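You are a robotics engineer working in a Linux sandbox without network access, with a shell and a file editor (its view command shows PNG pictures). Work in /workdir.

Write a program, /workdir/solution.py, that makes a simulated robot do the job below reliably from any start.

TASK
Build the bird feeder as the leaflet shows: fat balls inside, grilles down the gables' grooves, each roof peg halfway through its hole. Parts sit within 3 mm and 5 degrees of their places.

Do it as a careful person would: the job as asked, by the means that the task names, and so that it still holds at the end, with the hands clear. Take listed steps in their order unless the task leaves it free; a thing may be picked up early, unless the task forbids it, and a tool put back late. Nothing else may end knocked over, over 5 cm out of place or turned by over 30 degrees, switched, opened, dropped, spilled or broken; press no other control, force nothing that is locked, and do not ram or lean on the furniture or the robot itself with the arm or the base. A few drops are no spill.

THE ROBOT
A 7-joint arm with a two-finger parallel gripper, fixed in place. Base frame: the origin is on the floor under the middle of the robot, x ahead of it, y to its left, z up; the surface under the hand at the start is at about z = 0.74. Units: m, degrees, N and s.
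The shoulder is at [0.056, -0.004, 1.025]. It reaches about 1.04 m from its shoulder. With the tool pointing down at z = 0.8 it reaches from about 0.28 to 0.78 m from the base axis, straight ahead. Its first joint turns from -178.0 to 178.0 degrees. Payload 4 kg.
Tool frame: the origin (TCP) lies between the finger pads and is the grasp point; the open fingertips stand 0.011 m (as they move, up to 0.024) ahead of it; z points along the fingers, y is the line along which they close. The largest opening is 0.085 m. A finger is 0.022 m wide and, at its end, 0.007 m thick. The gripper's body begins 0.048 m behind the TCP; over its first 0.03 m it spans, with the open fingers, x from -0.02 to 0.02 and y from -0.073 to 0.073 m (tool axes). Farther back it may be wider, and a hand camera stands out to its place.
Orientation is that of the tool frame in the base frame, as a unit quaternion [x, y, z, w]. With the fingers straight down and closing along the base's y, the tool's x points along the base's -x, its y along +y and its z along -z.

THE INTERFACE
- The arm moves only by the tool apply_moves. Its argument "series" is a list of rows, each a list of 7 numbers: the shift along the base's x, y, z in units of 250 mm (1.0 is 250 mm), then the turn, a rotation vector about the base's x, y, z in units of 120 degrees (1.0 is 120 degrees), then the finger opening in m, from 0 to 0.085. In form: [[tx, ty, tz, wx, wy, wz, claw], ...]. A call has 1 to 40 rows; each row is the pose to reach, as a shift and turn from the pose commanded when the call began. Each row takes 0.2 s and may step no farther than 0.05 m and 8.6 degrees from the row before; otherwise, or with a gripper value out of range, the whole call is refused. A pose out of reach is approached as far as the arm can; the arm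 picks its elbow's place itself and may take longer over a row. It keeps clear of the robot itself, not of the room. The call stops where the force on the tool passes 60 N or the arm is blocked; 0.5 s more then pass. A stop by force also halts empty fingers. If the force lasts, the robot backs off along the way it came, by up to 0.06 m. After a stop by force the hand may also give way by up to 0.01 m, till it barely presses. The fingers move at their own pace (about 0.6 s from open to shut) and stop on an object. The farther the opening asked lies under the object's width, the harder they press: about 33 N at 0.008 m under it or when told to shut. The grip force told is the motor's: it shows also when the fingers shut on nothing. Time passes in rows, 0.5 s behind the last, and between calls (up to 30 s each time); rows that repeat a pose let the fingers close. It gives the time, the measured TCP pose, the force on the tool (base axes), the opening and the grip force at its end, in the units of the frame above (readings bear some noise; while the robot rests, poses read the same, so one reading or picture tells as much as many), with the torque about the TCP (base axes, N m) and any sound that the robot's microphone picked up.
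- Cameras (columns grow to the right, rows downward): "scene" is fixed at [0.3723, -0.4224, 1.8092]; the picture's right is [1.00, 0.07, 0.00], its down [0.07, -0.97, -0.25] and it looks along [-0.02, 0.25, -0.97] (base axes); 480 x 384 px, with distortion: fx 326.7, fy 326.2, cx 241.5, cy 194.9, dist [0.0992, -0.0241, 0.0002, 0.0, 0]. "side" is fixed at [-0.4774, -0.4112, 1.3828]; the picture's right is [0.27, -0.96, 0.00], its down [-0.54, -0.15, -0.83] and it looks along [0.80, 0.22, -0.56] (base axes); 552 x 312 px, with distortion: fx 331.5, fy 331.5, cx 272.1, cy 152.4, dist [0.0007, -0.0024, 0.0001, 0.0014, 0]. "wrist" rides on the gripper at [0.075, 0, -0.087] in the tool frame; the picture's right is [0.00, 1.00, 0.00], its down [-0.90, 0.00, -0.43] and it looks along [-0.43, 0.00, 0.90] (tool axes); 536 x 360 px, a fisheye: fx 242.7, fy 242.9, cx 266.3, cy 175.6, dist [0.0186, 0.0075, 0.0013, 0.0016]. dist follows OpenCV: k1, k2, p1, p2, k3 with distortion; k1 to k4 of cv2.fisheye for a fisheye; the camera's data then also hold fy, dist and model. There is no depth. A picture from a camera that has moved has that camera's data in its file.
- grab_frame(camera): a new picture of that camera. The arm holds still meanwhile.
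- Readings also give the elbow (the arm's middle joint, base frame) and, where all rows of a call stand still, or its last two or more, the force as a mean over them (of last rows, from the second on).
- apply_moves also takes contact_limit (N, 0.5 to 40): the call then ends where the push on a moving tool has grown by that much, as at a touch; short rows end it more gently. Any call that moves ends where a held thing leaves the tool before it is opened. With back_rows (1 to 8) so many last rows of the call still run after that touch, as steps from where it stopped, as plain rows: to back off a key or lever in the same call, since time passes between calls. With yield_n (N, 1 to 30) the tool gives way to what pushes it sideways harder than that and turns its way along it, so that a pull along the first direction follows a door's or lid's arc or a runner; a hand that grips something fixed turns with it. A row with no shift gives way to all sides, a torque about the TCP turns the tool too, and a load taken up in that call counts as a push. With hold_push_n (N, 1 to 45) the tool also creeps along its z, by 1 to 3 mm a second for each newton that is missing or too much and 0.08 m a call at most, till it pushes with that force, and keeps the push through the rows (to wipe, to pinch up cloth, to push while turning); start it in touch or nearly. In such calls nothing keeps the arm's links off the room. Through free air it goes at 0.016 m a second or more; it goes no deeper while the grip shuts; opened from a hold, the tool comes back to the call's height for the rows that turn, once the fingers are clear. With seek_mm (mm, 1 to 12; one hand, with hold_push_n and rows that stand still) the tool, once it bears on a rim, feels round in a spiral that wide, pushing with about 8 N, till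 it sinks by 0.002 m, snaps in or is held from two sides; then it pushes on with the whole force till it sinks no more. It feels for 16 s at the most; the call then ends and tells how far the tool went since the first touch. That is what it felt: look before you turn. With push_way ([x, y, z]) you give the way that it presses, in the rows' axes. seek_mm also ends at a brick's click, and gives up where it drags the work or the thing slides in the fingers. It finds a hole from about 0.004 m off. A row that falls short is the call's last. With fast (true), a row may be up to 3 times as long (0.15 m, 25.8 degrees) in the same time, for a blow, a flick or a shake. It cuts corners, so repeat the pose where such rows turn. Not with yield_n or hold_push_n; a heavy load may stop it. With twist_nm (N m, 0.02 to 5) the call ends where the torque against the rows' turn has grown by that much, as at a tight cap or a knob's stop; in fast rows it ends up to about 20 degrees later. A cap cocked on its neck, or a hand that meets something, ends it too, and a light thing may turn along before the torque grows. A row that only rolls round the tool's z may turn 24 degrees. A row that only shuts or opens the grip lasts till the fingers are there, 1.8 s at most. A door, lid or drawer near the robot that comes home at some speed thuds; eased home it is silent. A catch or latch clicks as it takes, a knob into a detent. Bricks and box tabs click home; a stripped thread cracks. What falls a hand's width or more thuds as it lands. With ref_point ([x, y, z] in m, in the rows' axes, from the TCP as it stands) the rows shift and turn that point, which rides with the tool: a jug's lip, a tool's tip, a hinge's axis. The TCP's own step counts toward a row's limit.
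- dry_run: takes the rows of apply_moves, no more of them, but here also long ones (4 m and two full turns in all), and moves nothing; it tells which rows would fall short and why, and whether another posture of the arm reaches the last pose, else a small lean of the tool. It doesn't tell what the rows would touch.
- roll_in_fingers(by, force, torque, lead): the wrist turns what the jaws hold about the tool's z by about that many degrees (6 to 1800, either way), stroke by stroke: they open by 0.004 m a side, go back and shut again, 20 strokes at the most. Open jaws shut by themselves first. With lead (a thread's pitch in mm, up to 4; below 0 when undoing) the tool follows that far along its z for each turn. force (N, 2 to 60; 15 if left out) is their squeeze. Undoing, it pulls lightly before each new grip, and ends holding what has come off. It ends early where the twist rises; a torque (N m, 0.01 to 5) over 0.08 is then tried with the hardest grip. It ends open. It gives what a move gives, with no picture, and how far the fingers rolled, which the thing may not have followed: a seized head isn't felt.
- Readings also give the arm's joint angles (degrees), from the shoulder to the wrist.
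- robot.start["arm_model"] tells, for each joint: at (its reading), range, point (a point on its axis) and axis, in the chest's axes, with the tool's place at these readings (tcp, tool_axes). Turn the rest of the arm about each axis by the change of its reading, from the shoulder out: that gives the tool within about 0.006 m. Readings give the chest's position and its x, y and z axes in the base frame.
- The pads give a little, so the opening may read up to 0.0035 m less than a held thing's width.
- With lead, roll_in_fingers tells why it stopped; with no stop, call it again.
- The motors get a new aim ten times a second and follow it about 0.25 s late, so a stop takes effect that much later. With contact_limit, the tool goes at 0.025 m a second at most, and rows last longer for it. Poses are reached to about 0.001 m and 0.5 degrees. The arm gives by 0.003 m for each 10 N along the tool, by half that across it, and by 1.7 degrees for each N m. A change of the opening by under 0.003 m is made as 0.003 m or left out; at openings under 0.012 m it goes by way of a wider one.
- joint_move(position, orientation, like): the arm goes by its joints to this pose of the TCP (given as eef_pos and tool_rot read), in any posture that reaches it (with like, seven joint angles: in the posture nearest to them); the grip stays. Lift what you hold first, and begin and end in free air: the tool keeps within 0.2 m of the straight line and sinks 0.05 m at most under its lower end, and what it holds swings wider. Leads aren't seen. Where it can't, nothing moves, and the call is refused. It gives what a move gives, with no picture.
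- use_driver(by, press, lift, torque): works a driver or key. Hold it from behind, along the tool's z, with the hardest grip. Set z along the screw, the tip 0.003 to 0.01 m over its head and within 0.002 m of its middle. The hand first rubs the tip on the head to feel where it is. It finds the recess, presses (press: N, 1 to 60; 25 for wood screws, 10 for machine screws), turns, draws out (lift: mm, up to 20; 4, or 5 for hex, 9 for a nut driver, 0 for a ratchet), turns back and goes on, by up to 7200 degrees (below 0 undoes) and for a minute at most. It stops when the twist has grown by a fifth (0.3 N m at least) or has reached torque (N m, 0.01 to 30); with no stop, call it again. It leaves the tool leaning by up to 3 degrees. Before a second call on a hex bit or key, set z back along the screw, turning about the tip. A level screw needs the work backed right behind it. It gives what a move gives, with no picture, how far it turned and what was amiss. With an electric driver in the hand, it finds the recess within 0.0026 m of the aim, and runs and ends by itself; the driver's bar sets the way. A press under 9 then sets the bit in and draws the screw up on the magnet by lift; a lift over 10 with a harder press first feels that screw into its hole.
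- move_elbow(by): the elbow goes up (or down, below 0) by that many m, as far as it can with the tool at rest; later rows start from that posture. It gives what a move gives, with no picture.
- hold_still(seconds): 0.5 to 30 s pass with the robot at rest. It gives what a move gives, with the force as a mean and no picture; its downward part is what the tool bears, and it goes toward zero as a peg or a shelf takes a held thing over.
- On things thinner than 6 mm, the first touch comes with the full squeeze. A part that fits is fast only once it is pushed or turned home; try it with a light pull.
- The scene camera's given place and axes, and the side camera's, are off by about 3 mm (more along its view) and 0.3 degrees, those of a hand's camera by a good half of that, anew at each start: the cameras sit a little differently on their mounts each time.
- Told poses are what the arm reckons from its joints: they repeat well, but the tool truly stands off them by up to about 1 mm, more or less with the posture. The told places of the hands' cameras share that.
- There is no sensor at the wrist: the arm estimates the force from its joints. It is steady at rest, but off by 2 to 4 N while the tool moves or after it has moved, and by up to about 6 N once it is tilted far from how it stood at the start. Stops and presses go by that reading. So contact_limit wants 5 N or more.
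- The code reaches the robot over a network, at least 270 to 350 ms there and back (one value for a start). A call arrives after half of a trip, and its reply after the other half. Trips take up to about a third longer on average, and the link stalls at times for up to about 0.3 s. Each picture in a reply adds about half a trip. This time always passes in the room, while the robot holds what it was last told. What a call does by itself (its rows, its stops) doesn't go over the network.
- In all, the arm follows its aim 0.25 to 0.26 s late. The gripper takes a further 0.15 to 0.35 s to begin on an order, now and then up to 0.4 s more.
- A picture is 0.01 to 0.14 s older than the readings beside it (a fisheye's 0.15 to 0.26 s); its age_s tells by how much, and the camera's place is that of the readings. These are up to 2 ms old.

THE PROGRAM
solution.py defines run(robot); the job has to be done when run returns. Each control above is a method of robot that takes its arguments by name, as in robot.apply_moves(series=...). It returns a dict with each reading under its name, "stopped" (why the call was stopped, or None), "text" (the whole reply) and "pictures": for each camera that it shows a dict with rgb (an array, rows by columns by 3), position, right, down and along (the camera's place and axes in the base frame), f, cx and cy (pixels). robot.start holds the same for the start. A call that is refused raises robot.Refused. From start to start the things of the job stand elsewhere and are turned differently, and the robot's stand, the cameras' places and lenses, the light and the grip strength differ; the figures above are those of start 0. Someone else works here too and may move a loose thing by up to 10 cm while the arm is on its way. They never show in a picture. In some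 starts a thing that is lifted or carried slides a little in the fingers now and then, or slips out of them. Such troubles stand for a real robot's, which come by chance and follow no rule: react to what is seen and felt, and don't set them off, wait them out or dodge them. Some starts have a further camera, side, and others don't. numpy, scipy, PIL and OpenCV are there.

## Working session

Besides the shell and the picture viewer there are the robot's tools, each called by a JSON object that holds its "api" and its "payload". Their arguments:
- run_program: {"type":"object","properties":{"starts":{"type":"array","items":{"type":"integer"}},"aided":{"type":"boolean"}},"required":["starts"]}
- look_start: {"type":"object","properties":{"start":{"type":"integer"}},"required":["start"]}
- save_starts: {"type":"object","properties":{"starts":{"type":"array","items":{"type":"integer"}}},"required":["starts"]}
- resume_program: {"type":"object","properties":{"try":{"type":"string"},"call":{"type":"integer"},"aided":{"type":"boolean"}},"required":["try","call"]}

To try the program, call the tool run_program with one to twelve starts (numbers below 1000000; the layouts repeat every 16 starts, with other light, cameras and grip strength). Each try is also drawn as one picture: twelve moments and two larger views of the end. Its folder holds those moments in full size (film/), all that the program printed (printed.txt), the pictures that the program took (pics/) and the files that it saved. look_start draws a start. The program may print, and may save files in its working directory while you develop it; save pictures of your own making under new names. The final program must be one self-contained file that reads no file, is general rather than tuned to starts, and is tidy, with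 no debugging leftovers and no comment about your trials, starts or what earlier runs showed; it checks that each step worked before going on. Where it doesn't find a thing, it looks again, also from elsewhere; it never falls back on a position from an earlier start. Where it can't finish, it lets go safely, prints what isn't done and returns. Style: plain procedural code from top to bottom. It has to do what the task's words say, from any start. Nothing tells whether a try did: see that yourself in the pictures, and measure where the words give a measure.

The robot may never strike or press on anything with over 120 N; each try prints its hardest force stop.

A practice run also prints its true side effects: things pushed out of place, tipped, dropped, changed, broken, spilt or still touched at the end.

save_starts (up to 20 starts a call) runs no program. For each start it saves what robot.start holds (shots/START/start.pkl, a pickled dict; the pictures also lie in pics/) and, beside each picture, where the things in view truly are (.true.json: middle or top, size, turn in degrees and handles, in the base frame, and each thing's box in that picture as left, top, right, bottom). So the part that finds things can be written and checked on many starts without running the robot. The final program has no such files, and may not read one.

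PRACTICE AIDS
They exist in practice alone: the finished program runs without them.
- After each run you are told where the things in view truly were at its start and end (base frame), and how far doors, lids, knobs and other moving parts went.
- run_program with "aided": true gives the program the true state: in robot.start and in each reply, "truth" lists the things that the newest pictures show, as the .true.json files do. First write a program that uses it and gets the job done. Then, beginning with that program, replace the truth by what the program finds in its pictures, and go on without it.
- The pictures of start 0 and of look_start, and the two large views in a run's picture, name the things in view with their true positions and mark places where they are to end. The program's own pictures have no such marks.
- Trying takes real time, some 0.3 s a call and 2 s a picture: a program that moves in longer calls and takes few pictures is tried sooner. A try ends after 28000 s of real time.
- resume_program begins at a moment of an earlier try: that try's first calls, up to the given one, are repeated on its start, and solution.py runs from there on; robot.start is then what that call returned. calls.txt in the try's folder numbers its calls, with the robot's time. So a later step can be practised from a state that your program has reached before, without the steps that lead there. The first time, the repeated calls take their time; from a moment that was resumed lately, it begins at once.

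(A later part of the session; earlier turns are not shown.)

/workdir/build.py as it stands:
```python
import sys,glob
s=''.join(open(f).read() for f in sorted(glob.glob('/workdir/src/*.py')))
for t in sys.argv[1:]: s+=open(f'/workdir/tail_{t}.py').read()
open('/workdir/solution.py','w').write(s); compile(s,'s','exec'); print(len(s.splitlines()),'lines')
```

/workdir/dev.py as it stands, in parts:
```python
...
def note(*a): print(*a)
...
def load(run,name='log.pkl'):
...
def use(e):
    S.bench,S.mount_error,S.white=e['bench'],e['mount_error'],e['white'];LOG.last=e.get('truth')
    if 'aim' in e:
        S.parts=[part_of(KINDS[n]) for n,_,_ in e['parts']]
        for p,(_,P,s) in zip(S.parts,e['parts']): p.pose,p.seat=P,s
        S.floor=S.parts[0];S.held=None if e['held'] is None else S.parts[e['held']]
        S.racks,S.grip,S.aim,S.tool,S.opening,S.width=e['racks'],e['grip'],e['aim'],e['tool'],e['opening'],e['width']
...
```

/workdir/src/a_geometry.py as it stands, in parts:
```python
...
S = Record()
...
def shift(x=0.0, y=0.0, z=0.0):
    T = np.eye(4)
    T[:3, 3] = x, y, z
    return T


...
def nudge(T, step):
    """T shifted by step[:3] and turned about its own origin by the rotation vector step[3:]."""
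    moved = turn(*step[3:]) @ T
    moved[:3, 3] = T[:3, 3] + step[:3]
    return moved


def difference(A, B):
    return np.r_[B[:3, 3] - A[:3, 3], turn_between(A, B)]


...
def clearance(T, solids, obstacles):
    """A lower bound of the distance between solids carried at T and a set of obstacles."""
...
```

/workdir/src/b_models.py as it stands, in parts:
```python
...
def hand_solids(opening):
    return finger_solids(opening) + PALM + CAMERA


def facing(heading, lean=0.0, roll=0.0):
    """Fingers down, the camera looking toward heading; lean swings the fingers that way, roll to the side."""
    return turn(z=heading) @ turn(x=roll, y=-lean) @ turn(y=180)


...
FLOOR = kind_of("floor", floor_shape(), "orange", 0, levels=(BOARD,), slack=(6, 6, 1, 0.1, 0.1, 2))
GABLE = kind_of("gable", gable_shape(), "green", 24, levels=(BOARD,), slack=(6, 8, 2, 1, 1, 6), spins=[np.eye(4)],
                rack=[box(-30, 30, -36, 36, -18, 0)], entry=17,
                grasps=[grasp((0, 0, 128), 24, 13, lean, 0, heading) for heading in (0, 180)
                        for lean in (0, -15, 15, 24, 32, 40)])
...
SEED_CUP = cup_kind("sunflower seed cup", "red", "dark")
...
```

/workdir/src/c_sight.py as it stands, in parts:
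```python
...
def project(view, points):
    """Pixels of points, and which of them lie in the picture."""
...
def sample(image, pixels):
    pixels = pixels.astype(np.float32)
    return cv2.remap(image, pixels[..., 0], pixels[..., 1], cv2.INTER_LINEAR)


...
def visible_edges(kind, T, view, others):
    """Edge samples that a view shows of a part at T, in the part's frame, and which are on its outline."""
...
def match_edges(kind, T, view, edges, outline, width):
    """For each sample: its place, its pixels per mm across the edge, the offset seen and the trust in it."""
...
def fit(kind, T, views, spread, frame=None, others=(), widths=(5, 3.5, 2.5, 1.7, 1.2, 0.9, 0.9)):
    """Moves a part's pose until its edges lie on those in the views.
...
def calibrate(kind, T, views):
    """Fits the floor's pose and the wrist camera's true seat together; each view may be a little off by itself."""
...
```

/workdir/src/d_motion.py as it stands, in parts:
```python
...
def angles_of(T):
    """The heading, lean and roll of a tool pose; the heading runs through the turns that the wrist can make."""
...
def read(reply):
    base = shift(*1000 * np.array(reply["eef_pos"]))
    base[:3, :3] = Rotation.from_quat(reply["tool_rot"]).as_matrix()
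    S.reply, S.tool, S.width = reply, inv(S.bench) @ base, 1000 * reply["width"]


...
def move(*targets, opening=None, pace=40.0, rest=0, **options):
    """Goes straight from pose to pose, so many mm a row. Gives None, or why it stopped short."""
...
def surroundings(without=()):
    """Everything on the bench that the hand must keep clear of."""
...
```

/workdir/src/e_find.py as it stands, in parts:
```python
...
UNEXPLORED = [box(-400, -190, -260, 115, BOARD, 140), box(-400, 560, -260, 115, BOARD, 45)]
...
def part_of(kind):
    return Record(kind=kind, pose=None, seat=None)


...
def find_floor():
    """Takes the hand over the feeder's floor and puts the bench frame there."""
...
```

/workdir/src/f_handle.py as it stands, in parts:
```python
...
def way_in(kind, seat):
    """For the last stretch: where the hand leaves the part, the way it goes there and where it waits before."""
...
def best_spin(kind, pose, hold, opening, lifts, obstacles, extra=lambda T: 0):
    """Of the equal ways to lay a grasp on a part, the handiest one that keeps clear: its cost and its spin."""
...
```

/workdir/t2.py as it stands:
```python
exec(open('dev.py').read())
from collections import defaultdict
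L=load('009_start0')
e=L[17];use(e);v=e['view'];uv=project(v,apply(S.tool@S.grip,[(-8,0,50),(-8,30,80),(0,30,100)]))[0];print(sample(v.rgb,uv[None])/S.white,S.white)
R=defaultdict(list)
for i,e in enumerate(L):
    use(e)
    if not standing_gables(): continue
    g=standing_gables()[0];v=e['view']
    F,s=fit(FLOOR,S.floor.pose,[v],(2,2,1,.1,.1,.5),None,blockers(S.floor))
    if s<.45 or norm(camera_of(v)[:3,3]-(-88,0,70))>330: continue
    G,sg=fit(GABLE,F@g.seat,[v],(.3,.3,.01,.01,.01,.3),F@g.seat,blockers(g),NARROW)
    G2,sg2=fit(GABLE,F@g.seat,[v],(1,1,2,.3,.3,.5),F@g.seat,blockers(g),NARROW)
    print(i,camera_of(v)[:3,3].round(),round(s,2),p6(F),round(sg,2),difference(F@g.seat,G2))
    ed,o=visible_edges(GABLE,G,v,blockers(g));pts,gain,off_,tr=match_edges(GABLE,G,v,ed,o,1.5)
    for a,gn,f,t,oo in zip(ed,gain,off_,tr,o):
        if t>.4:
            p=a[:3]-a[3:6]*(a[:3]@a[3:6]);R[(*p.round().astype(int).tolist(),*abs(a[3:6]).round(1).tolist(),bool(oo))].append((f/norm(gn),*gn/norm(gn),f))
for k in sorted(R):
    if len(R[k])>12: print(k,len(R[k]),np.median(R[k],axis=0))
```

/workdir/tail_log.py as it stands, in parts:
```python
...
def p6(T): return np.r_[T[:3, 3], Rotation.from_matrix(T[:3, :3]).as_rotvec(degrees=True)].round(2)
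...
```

```bash
cd /workdir; sed -i 's/^    G2,sg2=/    if sg<.3: continue\n    G2,sg2=/' t2.py; python t2.py | tail -n +9
```

```text
28 [-268. -165.  277.] 0.71 [-0.85  1.61  0.75 -0.04 -0.03 -0.36] 0.58 [ 0.01 -0.12 -1.01  0.18  0.1   0.15]
29 [-206.  -93.  265.] 0.68 [-1.51 -1.05 -0.36 -0.06 -0.01 -0.28] 0.62 [ 1.17  0.41 -1.68  0.02  0.31 -0.51]
33 [-341.   64.  262.] 0.6 [ 0.52 -0.27 -0.02 -0.08 -0.03 -0.45] 0.67 [ 0.1  -1.72  0.71  0.03 -0.01 -0.06]
36 [-301.  104.  266.] 0.63 [-1.23  0.32  1.62 -0.04 -0.03 -0.57] 0.54 [ 0.8  -0.94 -1.07  0.01  0.08  0.14]
37 [-341.   63.  265.] 0.62 [ 0.38 -0.38 -0.01 -0.07 -0.03 -0.41] 0.72 [ 0.01 -1.54  0.5   0.02  0.   -0.04]
38 [-19. -90. 275.] 0.75 [ 0.34  0.93 -0.15 -0.05 -0.05 -0.43] 0.59 [-0.35 -0.01 -1.19  0.09 -0.22 -0.16]
40 [-269. -165.  276.] 0.71 [-0.65  1.28  0.74 -0.03 -0.03 -0.36] 0.56 [-0.02 -0.11 -1.11  0.17  0.09  0.16]
41 [-206.  -93.  266.] 0.68 [-1.07 -1.29  0.38 -0.06 -0.03 -0.27] 0.59 [ 1.06  0.48 -1.55  0.01  0.27 -0.52]
45 [-341.   64.  262.] 0.59 [ 0.35 -0.55 -0.11 -0.08 -0.03 -0.38] 0.69 [ 0.13 -1.66  0.76 -0.   -0.01 -0.05]
48 [-301.  104.  264.] 0.63 [-1.1   0.28  1.48 -0.04 -0.03 -0.59] 0.53 [ 0.78 -0.8  -1.03  0.06  0.04  0.09]
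49 [-342.   63.  265.] 0.6 [ 0.15 -0.46  0.04 -0.08 -0.03 -0.38] 0.65 [-0.04 -1.63  0.62  0.04  0.02 -0.05]
53 [  1.  76. 176.] 0.67 [-1.37 -0.57 -0.06 -0.06  0.01 -0.42] 0.51 [-0.3  -0.45 -0.27  0.08  0.11 -0.18]
54 [ -1.  75. 161.] 0.67 [-1.36 -0.95 -0.01 -0.05  0.01 -0.31] 0.46 [-0.36 -0.35 -0.52 -0.04  0.08 -0.3 ]
58 [ 73.  -1. 137.] 0.73 [-1.01 -1.55 -0.4  -0.09 -0.   -0.59] 0.45 [ 0.05 -0.19  1.17 -0.23 -0.08 -0.38]
59 [ 73.  -3. 120.] 0.83 [-0.89 -1.42 -0.32 -0.1  -0.01 -0.5 ] 0.6 [-0.14 -0.01  0.08 -0.26  0.06 -0.17]
63 [-31.  36. 175.] 0.69 [-0.56 -0.79  0.13 -0.1   0.01 -0.38] 0.6 [-0.19  0.06  0.02 -0.01  0.1  -0.31]
64 [ -7.  33. 167.] 0.74 [-1.42 -0.85  0.08 -0.09  0.01 -0.37] 0.66 [-0.47 -0.72  0.22 -0.02 -0.1  -0.39]
65 [-115.  -87.  211.] 0.64 [ 0.63  0.02 -0.12 -0.09 -0.01 -0.28] 0.42 [-0.78  0.36 -1.26  0.12  0.02 -0.09]
66 [  12. -139.  198.] 0.59 [-1.11  0.01 -1.23 -0.09 -0.03 -0.32] 0.66 [-0.24 -0.35  0.41 -0.02  0.   -0.23]
67 [-158. -139.  138.] 0.63 [-0.29  0.54 -0.25 -0.08 -0.   -0.18] 0.45 [ 1.04  0.95 -0.87 -0.1   0.03 -0.15]
69 [-76.  66. 163.] 0.56 [-0.85 -0.35  0.29 -0.12 -0.   -0.26] 0.31 [ 0.16 -0.47 -1.04 -0.11 -0.07 -0.65]
71 [  11. -185.  198.] 0.59 [ 0.1   0.66 -0.22 -0.06 -0.03 -0.33] 0.65 [-0.69 -0.33  0.13  0.12  0.07 -0.32]
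72 [-159. -185.  138.] 0.62 [-0.13  0.76 -0.05 -0.06 -0.03 -0.14] 0.4 [ 0.38  0.31  0.15 -0.06 -0.06  0.09]
75 [-372.   51.  191.] 0.63 [ 0.06 -1.31  0.05 -0.09  0.   -0.27] 0.61 [ 0.03 -0.69  0.27  0.05 -0.   -0.05]
(-8, -48, 90, 0.0, 0.9, 0.5, False) 67 [ 0.09 -0.79  0.22 -0.39  0.08]
(-8, -48, 90, 0.0, 0.9, 0.5, True) 48 [ 0.07 -0.83 -0.26  0.5   0.09]
(-8, -45, 0, 0.0, 0.0, 1.0, False) 82 [-0.1   0.4  -0.82  0.   -0.14]
(-8, -45, 0, 0.0, 0.0, 1.0, True) 133 [-0.39 -0.59 -0.81  0.   -0.35]
(-8, -12, 0, 0.0, 0.0, 1.0, False) 18 [ 0.08  0.59 -0.81  0.    0.12]
(-8, -12, 0, 0.0, 0.0, 1.0, True) 72 [-0.43 -0.6  -0.79  0.   -0.56]
(-8, 0, 0, 0.0, 1.0, 0.0, True) 16 [-0.48 -0.76  0.01 -0.65 -0.34]
(-8, 0, 142, 0.0, 1.0, 0.0, False) 40 [-0.14  0.51 -0.    0.86 -0.15]
(-8, 0, 142, 0.0, 1.0, 0.0, True) 22 [ 0.2  -0.86  0.01  0.51  0.28]
(-8, 12, 0, 0.0, 0.0, 1.0, False) 19 [-0.43  0.41  0.91 -0.   -0.46]
(-8, 12, 0, 0.0, 0.0, 1.0, True) 37 [-0.41 -0.55  0.84 -0.   -0.73]
(-8, 45, 0, 0.0, 0.0, 1.0, False) 46 [ 2.38  0.27  0.96 -0.    2.15]
(-8, 45, 0, 0.0, 0.0, 1.0, True) 82 [-0.6  -0.74  0.67 -0.   -0.59]
(-8, 48, 90, 0.0, 0.9, 0.5, False) 93 [0.13 0.64 0.36 0.68 0.11]
(-8, 48, 90, 0.0, 0.9, 0.5, True) 29 [-0.15 -0.67  0.35  0.65 -0.31]
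(0, -45, 92, 1.0, 0.0, 0.0, False) 53 [ 0.32 -0.01 -0.83 -0.27  0.39]
(0, -45, 92, 1.0, 0.0, 0.0, True) 33 [-0.21 -0.01 -0.76  0.65 -0.26]
(0, -12, 142, 1.0, 0.0, 0.0, False) 26 [ 1.12 -0.01 -0.84 -0.51  1.61]
(0, -12, 142, 1.0, 0.0, 0.0, True) 18 [-0.97 -0.01 -0.74  0.67 -1.02]
(0, 12, 142, 1.0, 0.0, 0.0, True) 34 [-1.43  0.01  0.79  0.61 -1.96]
(0, 45, 0, 1.0, 0.0, 0.0, True) 20 [-1.24  0.01  0.98 -0.2  -0.95]
(0, 45, 92, 1.0, 0.0, 0.0, False) 33 [ 0.37  0.01  0.95 -0.31  0.77]
(0, 45, 92, 1.0, 0.0, 0.0, True) 36 [-0.47  0.01  0.79  0.61 -0.53]
(8, -48, 90, 0.0, 0.9, 0.5, False) 32 [ 0.13  0.86  0.14 -0.28  0.19]
(8, -48, 90, 0.0, 0.9, 0.5, True) 50 [-0.38  0.79 -0.29  0.54 -0.43]
(8, -45, 0, 0.0, 0.0, 1.0, False) 62 [ 0.3  -0.6  -0.7   0.    0.32]
(8, -45, 0, 0.0, 0.0, 1.0, True) 172 [-0.26  0.73 -0.69  0.   -0.34]
(8, -34, 0, 0.0, 0.0, 1.0, False) 152 [-0.1   0.68  0.52 -0.   -0.13]
(8, -28, 0, 0.0, 0.0, 1.0, False) 154 [ 0.01  0.74 -0.61  0.    0.01]
(8, -12, 0, 0.0, 0.0, 1.0, False) 35 [-0.39  0.79  0.61  0.   -0.53]
(8, -12, 0, 0.0, 0.0, 1.0, True) 18 [-0.58  0.54 -0.84  0.   -0.75]
(8, 0, 0, 0.0, 1.0, 0.0, True) 23 [-0.67  0.96 -0.01 -0.27 -0.86]
(8, 0, 142, 0.0, 1.0, 0.0, True) 42 [-0.16  0.59 -0.01  0.79 -0.19]
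(8, 12, 0, 0.0, 0.0, 1.0, True) 35 [-0.99  0.38  0.92 -0.   -1.05]
(8, 28, 0, 0.0, 0.0, 1.0, False) 135 [-0.05  0.87  0.46  0.   -0.05]
(8, 34, 0, 0.0, 0.0, 1.0, False) 134 [0.2  0.88 0.44 0.   0.23]
(8, 45, 0, 0.0, 0.0, 1.0, True) 265 [-0.92  0.25  0.97 -0.   -0.7 ]
(8, 48, 90, 0.0, 0.9, 0.5, True) 55 [-0.49  0.63  0.36  0.69 -0.55]
```

```bash
cd /workdir; cat > t3.py <<'E'
exec(open('dev.py').read())
def prof(kind,T,v,others):
    ed,o=visible_edges(kind,T,v,others)
    if len(ed)<5: return []
    pts,gain,off_,tr=match_edges(kind,T,v,ed,o,1.5)
    uv=project(v,pts)[0];d=project(v,pts+0.1*gain/norm(gain,axis=1)[:,None])[0]-uv
    al=project(v,pts+0.1*ed[:,3:6]@T[:3,:3].T)[0]-uv;al/=norm(al,axis=1)[:,None];ac=np.c_[al[:,1],-al[:,0]];ac*=np.sign((ac*d).sum(1))[:,None]
    st=np.arange(-5,5.1,.25);P=sum(sample(v.lens['rgb'].astype(np.float32),uv[:,None]+(st[None,:,None]+off_[:,None,None])*ac[:,None]+k*al[:,None]) for k in (-1,0,1)).mean(2)/3
    return [(p,f) for p,f,t,oo in zip(P,off_,tr,o) if t>.5 and oo]
for run in ('009_start0','008_start104','008_start113','008_start125'):
    L=load(run)[:13];use(L[-1]);V=[e['view'] for e in L];S.mount_error=np.eye(4);F=calibrate(FLOOR,np.eye(4),V);out=[]
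    for v in V:
        for G0 in (shift(-230,60,-6),shift(-300,60,-6)):
            G,s=fit(GABLE,F@G0,[v],(2,2,1,.3,.3,.5))
            if s>.45: out+=prof(GABLE,G,v,[])
    P=np.array([p for p,f in out]);f=np.array([f for p,f in out]);lo,hi=P[:,:6].mean(1),P[:,-6:].mean(1)
    for a,b in ((1.15,1.6),(1.6,2.4),(2.4,3.4),(3.4,9)):
        k=(hi/lo>a)&(hi/lo<b)
        if k.sum()>20: print(run,a,b,k.sum(),'offset px',np.median(f[k]).round(2),np.median((P[k]-lo[k,None])/(hi-lo)[k,None],axis=0)[8:33:2])
E
python t3.py
```

```text
009_start0 1.15 1.6 29 offset px -0.16 [-0.06 -0.06 -0.02  0.01  0.18  0.31  0.45  0.62  0.74  0.86  0.9   0.92  0.94]
009_start0 1.6 2.4 124 offset px -0.16 [-0.01 -0.    0.01  0.05  0.15  0.29  0.46  0.64  0.78  0.89  0.95  0.97  0.98]
009_start0 2.4 3.4 65 offset px -0.3 [0.02 0.03 0.05 0.1  0.19 0.33 0.49 0.65 0.78 0.87 0.94 0.97 0.98]
008_start104 1.15 1.6 45 offset px 0.01 [-0.03 -0.05 -0.06 -0.08 -0.02  0.12  0.37  0.75  0.9   0.99  1.    0.97  0.94]
008_start104 1.6 2.4 177 offset px -0.04 [-0.01 -0.02 -0.04 -0.06 -0.02  0.12  0.44  0.8   0.96  1.    0.99  0.98  0.98]
008_start104 2.4 3.4 91 offset px -0.16 [ 0.    0.   -0.01 -0.03  0.01  0.18  0.48  0.79  0.96  1.    0.99  0.98  0.99]
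008_start113 1.15 1.6 65 offset px -0.11 [-0.06 -0.08 -0.09 -0.08 -0.01  0.14  0.41  0.71  0.89  0.95  0.98  0.99  0.98]
008_start113 1.6 2.4 169 offset px -0.09 [-0.01 -0.02 -0.02 -0.02  0.06  0.21  0.47  0.71  0.89  0.97  0.99  0.99  0.99]
008_start113 2.4 3.4 109 offset px -0.14 [-0.   -0.01 -0.01  0.    0.08  0.26  0.49  0.73  0.89  0.97  0.99  0.99  0.99]
008_start125 1.15 1.6 52 offset px -0.06 [-0.04 -0.09 -0.16 -0.22 -0.16 -0.03  0.36  0.72  0.9   0.93  0.93  0.93  0.94]
008_start125 1.6 2.4 163 offset px -0.07 [-0.   -0.02 -0.03 -0.04 -0.01  0.14  0.45  0.77  0.94  0.98  0.98  0.98  0.98]
008_start125 2.4 3.4 108 offset px -0.13 [-0.   -0.01 -0.02 -0.03  0.02  0.19  0.48  0.78  0.96  0.99  0.99  0.99  0.99]
```

```bash
cd /workdir; cat > tail_exp1.py <<'E'
def real_run(robot):
    S.robot, S.bench, S.mount_error = robot, shift(z=776), np.eye(4)
    S.floor, S.held, S.racks = part_of(FLOOR), None, UNEXPLORED
    S.parts = [S.floor]
    read(robot.start); S.aim, S.opening = S.tool, 85.0
    find_floor()
    T = shift(-88, 0, 150) @ facing(360); move(shift(z=60) @ T, T)
    rng = np.random.default_rng(0)
    def rec(tag): note(tag, difference(S.aim, S.tool), S.reply['joint angles'])
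    for pace, name in ((40, 'one'), (4, 'slow')):
        for k in range(8):
            d = rng.normal(size=6); d[:3] *= 14 / norm(d[:3]); d[3:] *= 4 / norm(d[3:])
            move(nudge(T, d)); move(T, pace=pace); rec(name)
    d = np.array([8, 8, 8, 2.5, 2.5, 2.5])
    for k in range(5):
        move(nudge(T, d)); move(T); rec('same')
    for k in range(3):
        move(rest=4); rec('rest')
    for k in range(14):
        move(nudge(S.aim, np.array([0, 0, 0, 0, 0, 0.15]))); rec('yaw')
    for k in range(14):
        move(shift(y=0.25) @ S.aim); rec('y')
    for k in range(14):
        move(shift(z=-0.25) @ S.aim); rec('z')
    for k in range(6):
        move(shift(z=3) @ T); move(T); rec('z3')
E
python build.py log exp1
```

```text
1240 lines
```

{"api": "run_program", "payload": {"starts": [0], "aided": true}}

```text
start 0: the program ran to its end; ended at 132 s after 103 calls; force stops 0; side effects: none; picture: runs/010_start0/film.png
truly, at the start (base frame, m): green gable middle [0.651, -0.12, 0.832], turned -135.0 degrees; wire grille middle [0.565, -0.071, 0.792], turned -135.0 degrees; short roof peg middle [0.242, -0.246, 0.767], turned -135.0 degrees; long perch middle [0.357, -0.131, 0.767], turned -135.0 degrees; sunflower seed cup middle [0.675, -0.054, 0.767], turned -81.0 degrees; green gable middle [0.601, -0.17, 0.832], turned 45.0 degrees; wire grille middle [0.526, -0.033, 0.792], turned -135.0 degrees; short roof peg middle [0.21, -0.214, 0.767], turned -135.0 degrees; long perch middle [0.325, -0.099, 0.767], turned -135.0 degrees; peanut cup middle [0.4, 0.03, 0.767], turned 1.0 degrees; fat ball middle [0.152, -0.279, 0.781], turned -135.0 degrees; fat ball middle [0.063, -0.31, 0.776], turned 135.0 degrees; fat ball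 middle [-0.01, -0.402, 0.776], turned 77.0 degrees; red feeder roof middle [0.194, -0.477, 0.78], turned -45.0 degrees; joinery board middle [0.357, -0.251, 0.759], turned -135.0 degrees; feeder floor middle [0.396, -0.29, 0.776], turned -135.0 degrees
truly, at the end (base frame, m): green gable middle [0.651, -0.12, 0.832], turned -135.0 degrees; wire grille middle [0.565, -0.071, 0.792], turned -135.0 degrees; short roof peg middle [0.242, -0.246, 0.767], turned -135.0 degrees; long perch middle [0.357, -0.131, 0.767], turned -135.0 degrees; sunflower seed cup middle [0.675, -0.054, 0.767], turned -81.0 degrees; green gable middle [0.601, -0.17, 0.832], turned 45.0 degrees; wire grille middle [0.526, -0.033, 0.792], turned -135.0 degrees; short roof peg middle [0.21, -0.214, 0.767], turned -135.0 degrees; long perch middle [0.325, -0.099, 0.767], turned -135.0 degrees; peanut cup middle [0.4, 0.03, 0.767], turned 1.0 degrees; fat ball middle [0.152, -0.279, 0.781], turned -135.0 degrees; fat ball middle [0.063, -0.31, 0.776], turned 135.0 degrees; fat ball middle [-0.01, -0.402, 0.776], turned 77.0 degrees; red feeder roof middle [0.194, -0.477, 0.78], turned -45.0 degrees; feeder floor middle [0.396, -0.29, 0.776], turned -135.0 degrees; joinery board middle [0.357, -0.251, 0.759], turned -135.0 degrees
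```

```bash
cd /workdir; cut -d' ' -f2- runs/010_start0/log.txt | sed 's/, / /g'
```

```text
floor [0.18 -1.37 2.17 0.01 -0.02 0.33] 0.7810413556070671
one [0.35 -0.17 -0.1 0.21 -0.09 0.21] [-44.2 28.4 -21.1 94.8 11.7 58.9 64.9]
one [0.07 -0.17 -0.4 -0. 0. -0.16] [-44.2 28.5 -21.0 94.6 11.5 59.1 64.7]
one [-0.21 -0.16 -0.1 -0.11 0.04 0.21] [-44.1 28.6 -21.0 94.4 11.5 59.3 64.9]
one [-0.36 -0.3 0.5 0.26 0.02 -0.05] [-44.0 28.3 -20.9 94.8 11.5 58.8 64.7]
one [-0.07 -0.16 0.1 -0.04 -0.11 -0.05] [-43.9 28.5 -20.8 94.4 11.4 59.3 64.8]
one [-0.71 -0.37 0.2 0.04 0.11 -0.16] [-43.9 28.5 -20.7 94.5 11.2 59.1 64.9]
one [-0.78 0.4 -0.5 -0.11 0.04 -0.16] [-43.8 28.6 -20.6 94.4 11.2 59.2 64.9]
one [0.35 -0.17 0.3 -0.21 0.09 -0.05] [-43.9 28.5 -20.6 94.4 11.0 59.4 65.2]
slow [-0.29 -0.8 -0.4 0.11 -0.04 0.06] [-43.7 28.3 -20.5 94.8 11.2 58.8 65.1]
slow [-0.07 -0.02 0. 0.02 -0.26 0.21] [-43.6 28.4 -20.3 94.5 11.3 59.2 65.1]
slow [-0.28 0.47 -0.4 -0.02 0.26 0.06] [-43.8 28.4 -20.3 94.5 10.9 58.9 65.4]
slow [-0.21 -0.02 -0.4 0.04 0.11 0.21] [-43.6 28.4 -20.2 94.6 11.0 59.0 65.4]
slow [0.21 0.4 -0.2 0.11 -0.04 -0.16] [-43.6 28.4 -20.1 94.6 10.9 58.9 65.2]
slow [-0.85 0.48 0.2 0.19 0.17 -0.05] [-43.4 28.3 -20.0 94.6 10.9 58.9 65.2]
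slow [0.56 -0.1 -0.4 0.15 0.06 0.21] [-43.6 28.2 -20.0 94.8 10.9 58.7 65.6]
slow [-0.14 0.61 0. -0.19 -0.17 0.06] [-43.2 28.5 -19.8 94.2 11.0 59.4 65.4]
same [0.63 -0.03 -0.1 0.21 -0.09 -0.05] [-44.2 28.4 -21.2 94.7 11.7 58.9 64.6]
same [0. 0.33 0.5 0.17 -0.19 0.06] [-44.1 28.4 -21.1 94.5 11.8 59.1 64.7]
same [0.85 -0.1 0.5 0.27 -0.24 -0.05] [-44.1 28.3 -21.0 94.7 11.7 59.0 64.7]
same [0.35 0.4 -0.1 0.26 0.02 -0.16] [-44.1 28.4 -20.9 94.7 11.6 58.8 64.6]
same [0.14 0.05 0.6 -0.09 -0.21 -0.16] [-43.9 28.5 -20.8 94.3 11.6 59.5 64.6]
rest [0.07 -0.02 0.6 -0.09 -0.21 -0.16] [-43.9 28.5 -20.8 94.3 11.6 59.5 64.7]
rest [0.07 -0.02 0.6 -0.09 -0.21 -0.16] [-43.9 28.5 -20.8 94.3 11.6 59.5 64.7]
rest [0.14 -0.1 0.6 -0.09 -0.21 -0.16] [-43.9 28.5 -20.8 94.3 11.6 59.5 64.7]
yaw [0.14 -0.1 0.6 -0.09 -0.21 -0.31] [-43.9 28.5 -20.8 94.3 11.6 59.5 64.7]
yaw [0.42 0.04 -0.3 -0.09 -0.21 0.16] [-44.0 28.6 -21.0 94.4 11.7 59.3 65.1]
yaw [0.35 0.12 -0.1 -0.09 -0.21 -0.14] [-44.0 28.6 -20.9 94.4 11.7 59.3 65.1]
yaw [0.42 0.04 -0.1 -0.09 -0.21 -0.29] [-44.0 28.6 -20.9 94.4 11.7 59.3 65.1]
yaw [0.35 0.12 0. -0.09 -0.21 0.22] [-44.0 28.6 -21.1 94.4 11.7 59.3 65.5]
yaw [0.35 0.12 -0.2 -0.09 -0.21 -0.08] [-44.0 28.6 -21.1 94.4 11.7 59.3 65.5]
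yaw [0.42 0.04 -0.1 -0.09 -0.21 -0.23] [-44.0 28.6 -21.1 94.4 11.7 59.3 65.5]
yaw [0.35 0.12 -0.1 -0.09 -0.21 -0.38] [-44.0 28.6 -21.1 94.4 11.7 59.3 65.5]
yaw [0.49 0.11 -0.1 -0.09 -0.21 0.09] [-44.1 28.6 -21.2 94.4 11.8 59.3 65.9]
yaw [0.35 0.12 -0.1 -0.09 -0.21 -0.06] [-44.1 28.6 -21.2 94.4 11.8 59.3 66.0]
yaw [0.35 0.12 -0.1 -0.09 -0.21 -0.21] [-44.1 28.6 -21.2 94.4 11.8 59.3 66.0]
yaw [0.35 0.12 -0.1 -0.09 -0.21 0.05] [-44.2 28.6 -21.3 94.4 11.9 59.3 66.4]
yaw [0.35 0.12 -0.1 -0.08 -0.21 -0.1] [-44.2 28.6 -21.3 94.4 11.9 59.3 66.4]
yaw [0.35 0.12 -0.1 -0.08 -0.21 -0.25] [-44.2 28.6 -21.3 94.4 11.9 59.3 66.4]
y [0.35 -0.13 -0.1 -0.08 -0.21 -0.25] [-44.2 28.6 -21.3 94.4 11.9 59.3 66.4]
y [0.35 -0.38 -0.1 -0.08 -0.21 -0.25] [-44.2 28.6 -21.3 94.4 11.9 59.3 66.4]
y [-0.85 -0.13 -0.5 -0.08 -0.21 -0.25] [-44.1 28.8 -21.3 94.2 11.9 59.4 66.3]
y [0.15 0.6 -0.2 -0.08 -0.21 -0.25] [-44.2 28.8 -21.3 94.1 11.9 59.4 66.4]
y [0.01 0.35 -0.3 -0.08 -0.21 -0.25] [-44.2 28.8 -21.3 94.1 11.9 59.4 66.4]
y [0.01 0.1 -0.3 -0.08 -0.21 -0.25] [-44.2 28.8 -21.3 94.1 11.9 59.4 66.4]
y [0.01 -0.15 -0.3 -0.08 -0.21 -0.25] [-44.2 28.8 -21.3 94.1 11.9 59.4 66.4]
y [0.15 0.17 -0.5 -0.08 -0.21 -0.25] [-44.1 28.9 -21.3 93.9 11.9 59.6 66.5]
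y [0.08 -0.01 -0.2 -0.08 -0.21 -0.25] [-44.2 28.9 -21.3 93.9 11.9 59.6 66.4]
y [0.08 -0.26 -0.2 -0.08 -0.21 -0.25] [-44.2 28.9 -21.3 93.9 11.9 59.6 66.5]
y [-0.12 0.97 -0.1 -0.08 -0.21 -0.25] [-44.1 29.1 -21.2 93.6 11.9 59.7 66.5]
y [-0.19 0.37 0.2 -0.08 -0.21 -0.25] [-44.1 29.0 -21.2 93.7 11.9 59.7 66.5]
y [-0.19 0.12 0.1 -0.08 -0.21 -0.25] [-44.1 29.0 -21.2 93.7 11.9 59.7 66.5]
y [-0.12 0.08 0.3 -0.08 -0.21 -0.15] [-44.1 29.0 -21.2 93.7 11.9 59.7 66.5]
z [0.3 0.5 0.45 -0.08 -0.21 -0.25] [-44.2 29.0 -21.2 93.6 11.9 59.7 66.6]
z [0.38 0.58 0.8 -0.08 -0.21 -0.25] [-44.2 29.0 -21.2 93.6 11.9 59.7 66.6]
z [0.73 0.64 0.15 -0.08 -0.21 -0.25] [-44.2 29.1 -21.2 93.7 12.0 59.6 66.5]
z [0.73 0.64 0.3 -0.08 -0.21 -0.25] [-44.2 29.1 -21.2 93.7 12.0 59.6 66.6]
z [0.73 0.64 0.55 -0.08 -0.21 -0.25] [-44.2 29.1 -21.2 93.7 12.0 59.6 66.6]
z [0.73 0.64 0.8 -0.08 -0.21 -0.25] [-44.2 29.1 -21.2 93.7 12.0 59.6 66.6]
z [0.73 0.64 1.05 -0.08 -0.21 -0.25] [-44.2 29.1 -21.2 93.7 12.0 59.6 66.6]
z [0.59 0.79 0.2 -0.08 -0.21 -0.25] [-44.2 29.2 -21.2 93.8 12.0 59.4 66.5]
z [0.59 0.79 0.55 -0.08 -0.21 -0.25] [-44.2 29.2 -21.2 93.8 12.0 59.4 66.5]
z [0.59 0.79 0.8 -0.08 -0.21 -0.25] [-44.2 29.2 -21.2 93.8 12.0 59.4 66.5]
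z [0.59 0.79 1.05 -0.08 -0.21 -0.25] [-44.2 29.2 -21.2 93.8 12.0 59.4 66.5]
z [0.59 0.79 1.2 -0.08 -0.21 -0.25] [-44.2 29.2 -21.2 93.8 12.0 59.4 66.5]
z [0.59 0.79 0.45 -0.08 -0.21 -0.25] [-44.1 29.3 -21.1 93.9 12.0 59.2 66.5]
z [0.59 0.79 0.7 -0.08 -0.21 -0.25] [-44.2 29.3 -21.2 93.9 12.0 59.2 66.5]
z3 [0.22 0.82 0.5 -0.19 -0.17 0.21] [-43.9 28.6 -20.8 94.1 11.5 59.6 65.0]
z3 [0.29 0.89 0.2 -0.19 -0.17 0.21] [-43.9 28.6 -20.8 94.2 11.5 59.5 65.0]
z3 [0.14 0.75 0.8 -0.09 -0.21 0.21] [-43.9 28.6 -20.8 94.1 11.5 59.6 65.0]
z3 [0.21 0.68 0.3 -0.19 -0.17 0.21] [-43.8 28.6 -20.8 94.2 11.5 59.5 65.0]
z3 [0.14 0.75 0.4 -0.19 -0.17 0.21] [-43.8 28.6 -20.7 94.1 11.5 59.5 65.0]
z3 [0.29 0.89 0.3 -0.19 -0.17 0.21] [-43.8 28.6 -20.7 94.1 11.5 59.5 65.0]
END real 65 cpu 1 clock 132.2
```

```bash
cd /workdir; cat > t4.py <<'E'
exec(open('dev.py').read())
L=load('009_start0');use(L[-1])
part=[p for p in S.parts if p.kind is SEED_CUP][0];part.pose=shift(-363.9,32,-9.9);seat=shift(-132,0,11)
ob=surroundings([part]);end,way,hover=way_in(SEED_CUP,seat)
for h in SEED_CUP.grasps:
    a=best_spin(SEED_CUP,part.pose,h,56,[35*Z],ob);b=best_spin(SEED_CUP,end,h,47,[13*Z],ob)
    print(angles_of(h.tool),h.cost,a[0],b[0],max(clearance(end@s@h.tool,hand_solids(47),ob) for s in SEED_CUP.spins))
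for p in S.parts: print(p.kind.name,None if p.pose is None else p6(p.pose))
E
python t4.py
```

```text
[180. -15.   0.] 5 inf inf -6.362267434087158
[180. -25.   0.] 5 inf inf -2.191348094580434
[180. -38.   0.] 5 inf 28.96427143228231 2.14130272638444
[180. -52.   0.] 5 inf inf 1.7768722696273318
[180.  25.   0.] 5 inf 21.69164391269721 3.2089434851643994
[180.  40.   0.] 5 inf inf 0.18863211507020594
[180. -15.   0.] 9 inf inf -6.358279777711857
[180. -25.   0.] 9 inf 25.811516672079087 1.8085405461514767
[180. -38.   0.] 9 inf 17.201162803070776 6.1413026899326235
[180. -52.   0.] 9 inf inf 2.953310326443358
[180.  25.   0.] 9 inf 10.311487712602814 7.208943450185056
[180.  40.   0.] 9 inf inf 0.18126314759661
floor [-0.77 -0.53  0.49 -0.09 -0.01 -0.4 ]
gable [-88.91  -0.37  -0.55  -0.11  -0.09  -0.97]
gable [-299.92   62.05   -6.4    -0.11    0.06   -0.47]
fat ball [-0.87 -0.42 21.42 -0.03 -0.01 -0.09]
fat ball [-51.9    0.56  22.74  -0.02   0.     0.1 ]
fat ball [51.8  -0.66 21.17 -0.01 -0.   -0.03]
perch [ -0.26  65.31  16.07   2.17  -0.02 179.3 ]
perch [ -1.6  -66.64  16.71   1.8   -0.   179.84]
sunflower seed cup [-363.9   32.    -9.9    0.     0.     0. ]
peanut cup [-230.02 -223.4    -8.03   -3.57   -4.57    0.14]
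grille [-287.96  -88.96   15.16    0.28   -0.67    0.75]
grille [-273.78  -31.97   16.37    1.2    -0.87   -0.24]
roof [274.75 -10.71  15.02   0.05   0.7   89.62]
roof peg [  76.71 -185.83   -8.31   -0.36    0.    179.48]
roof peg [  76.92 -140.68   -8.73    0.     -0.02    0.31]
```

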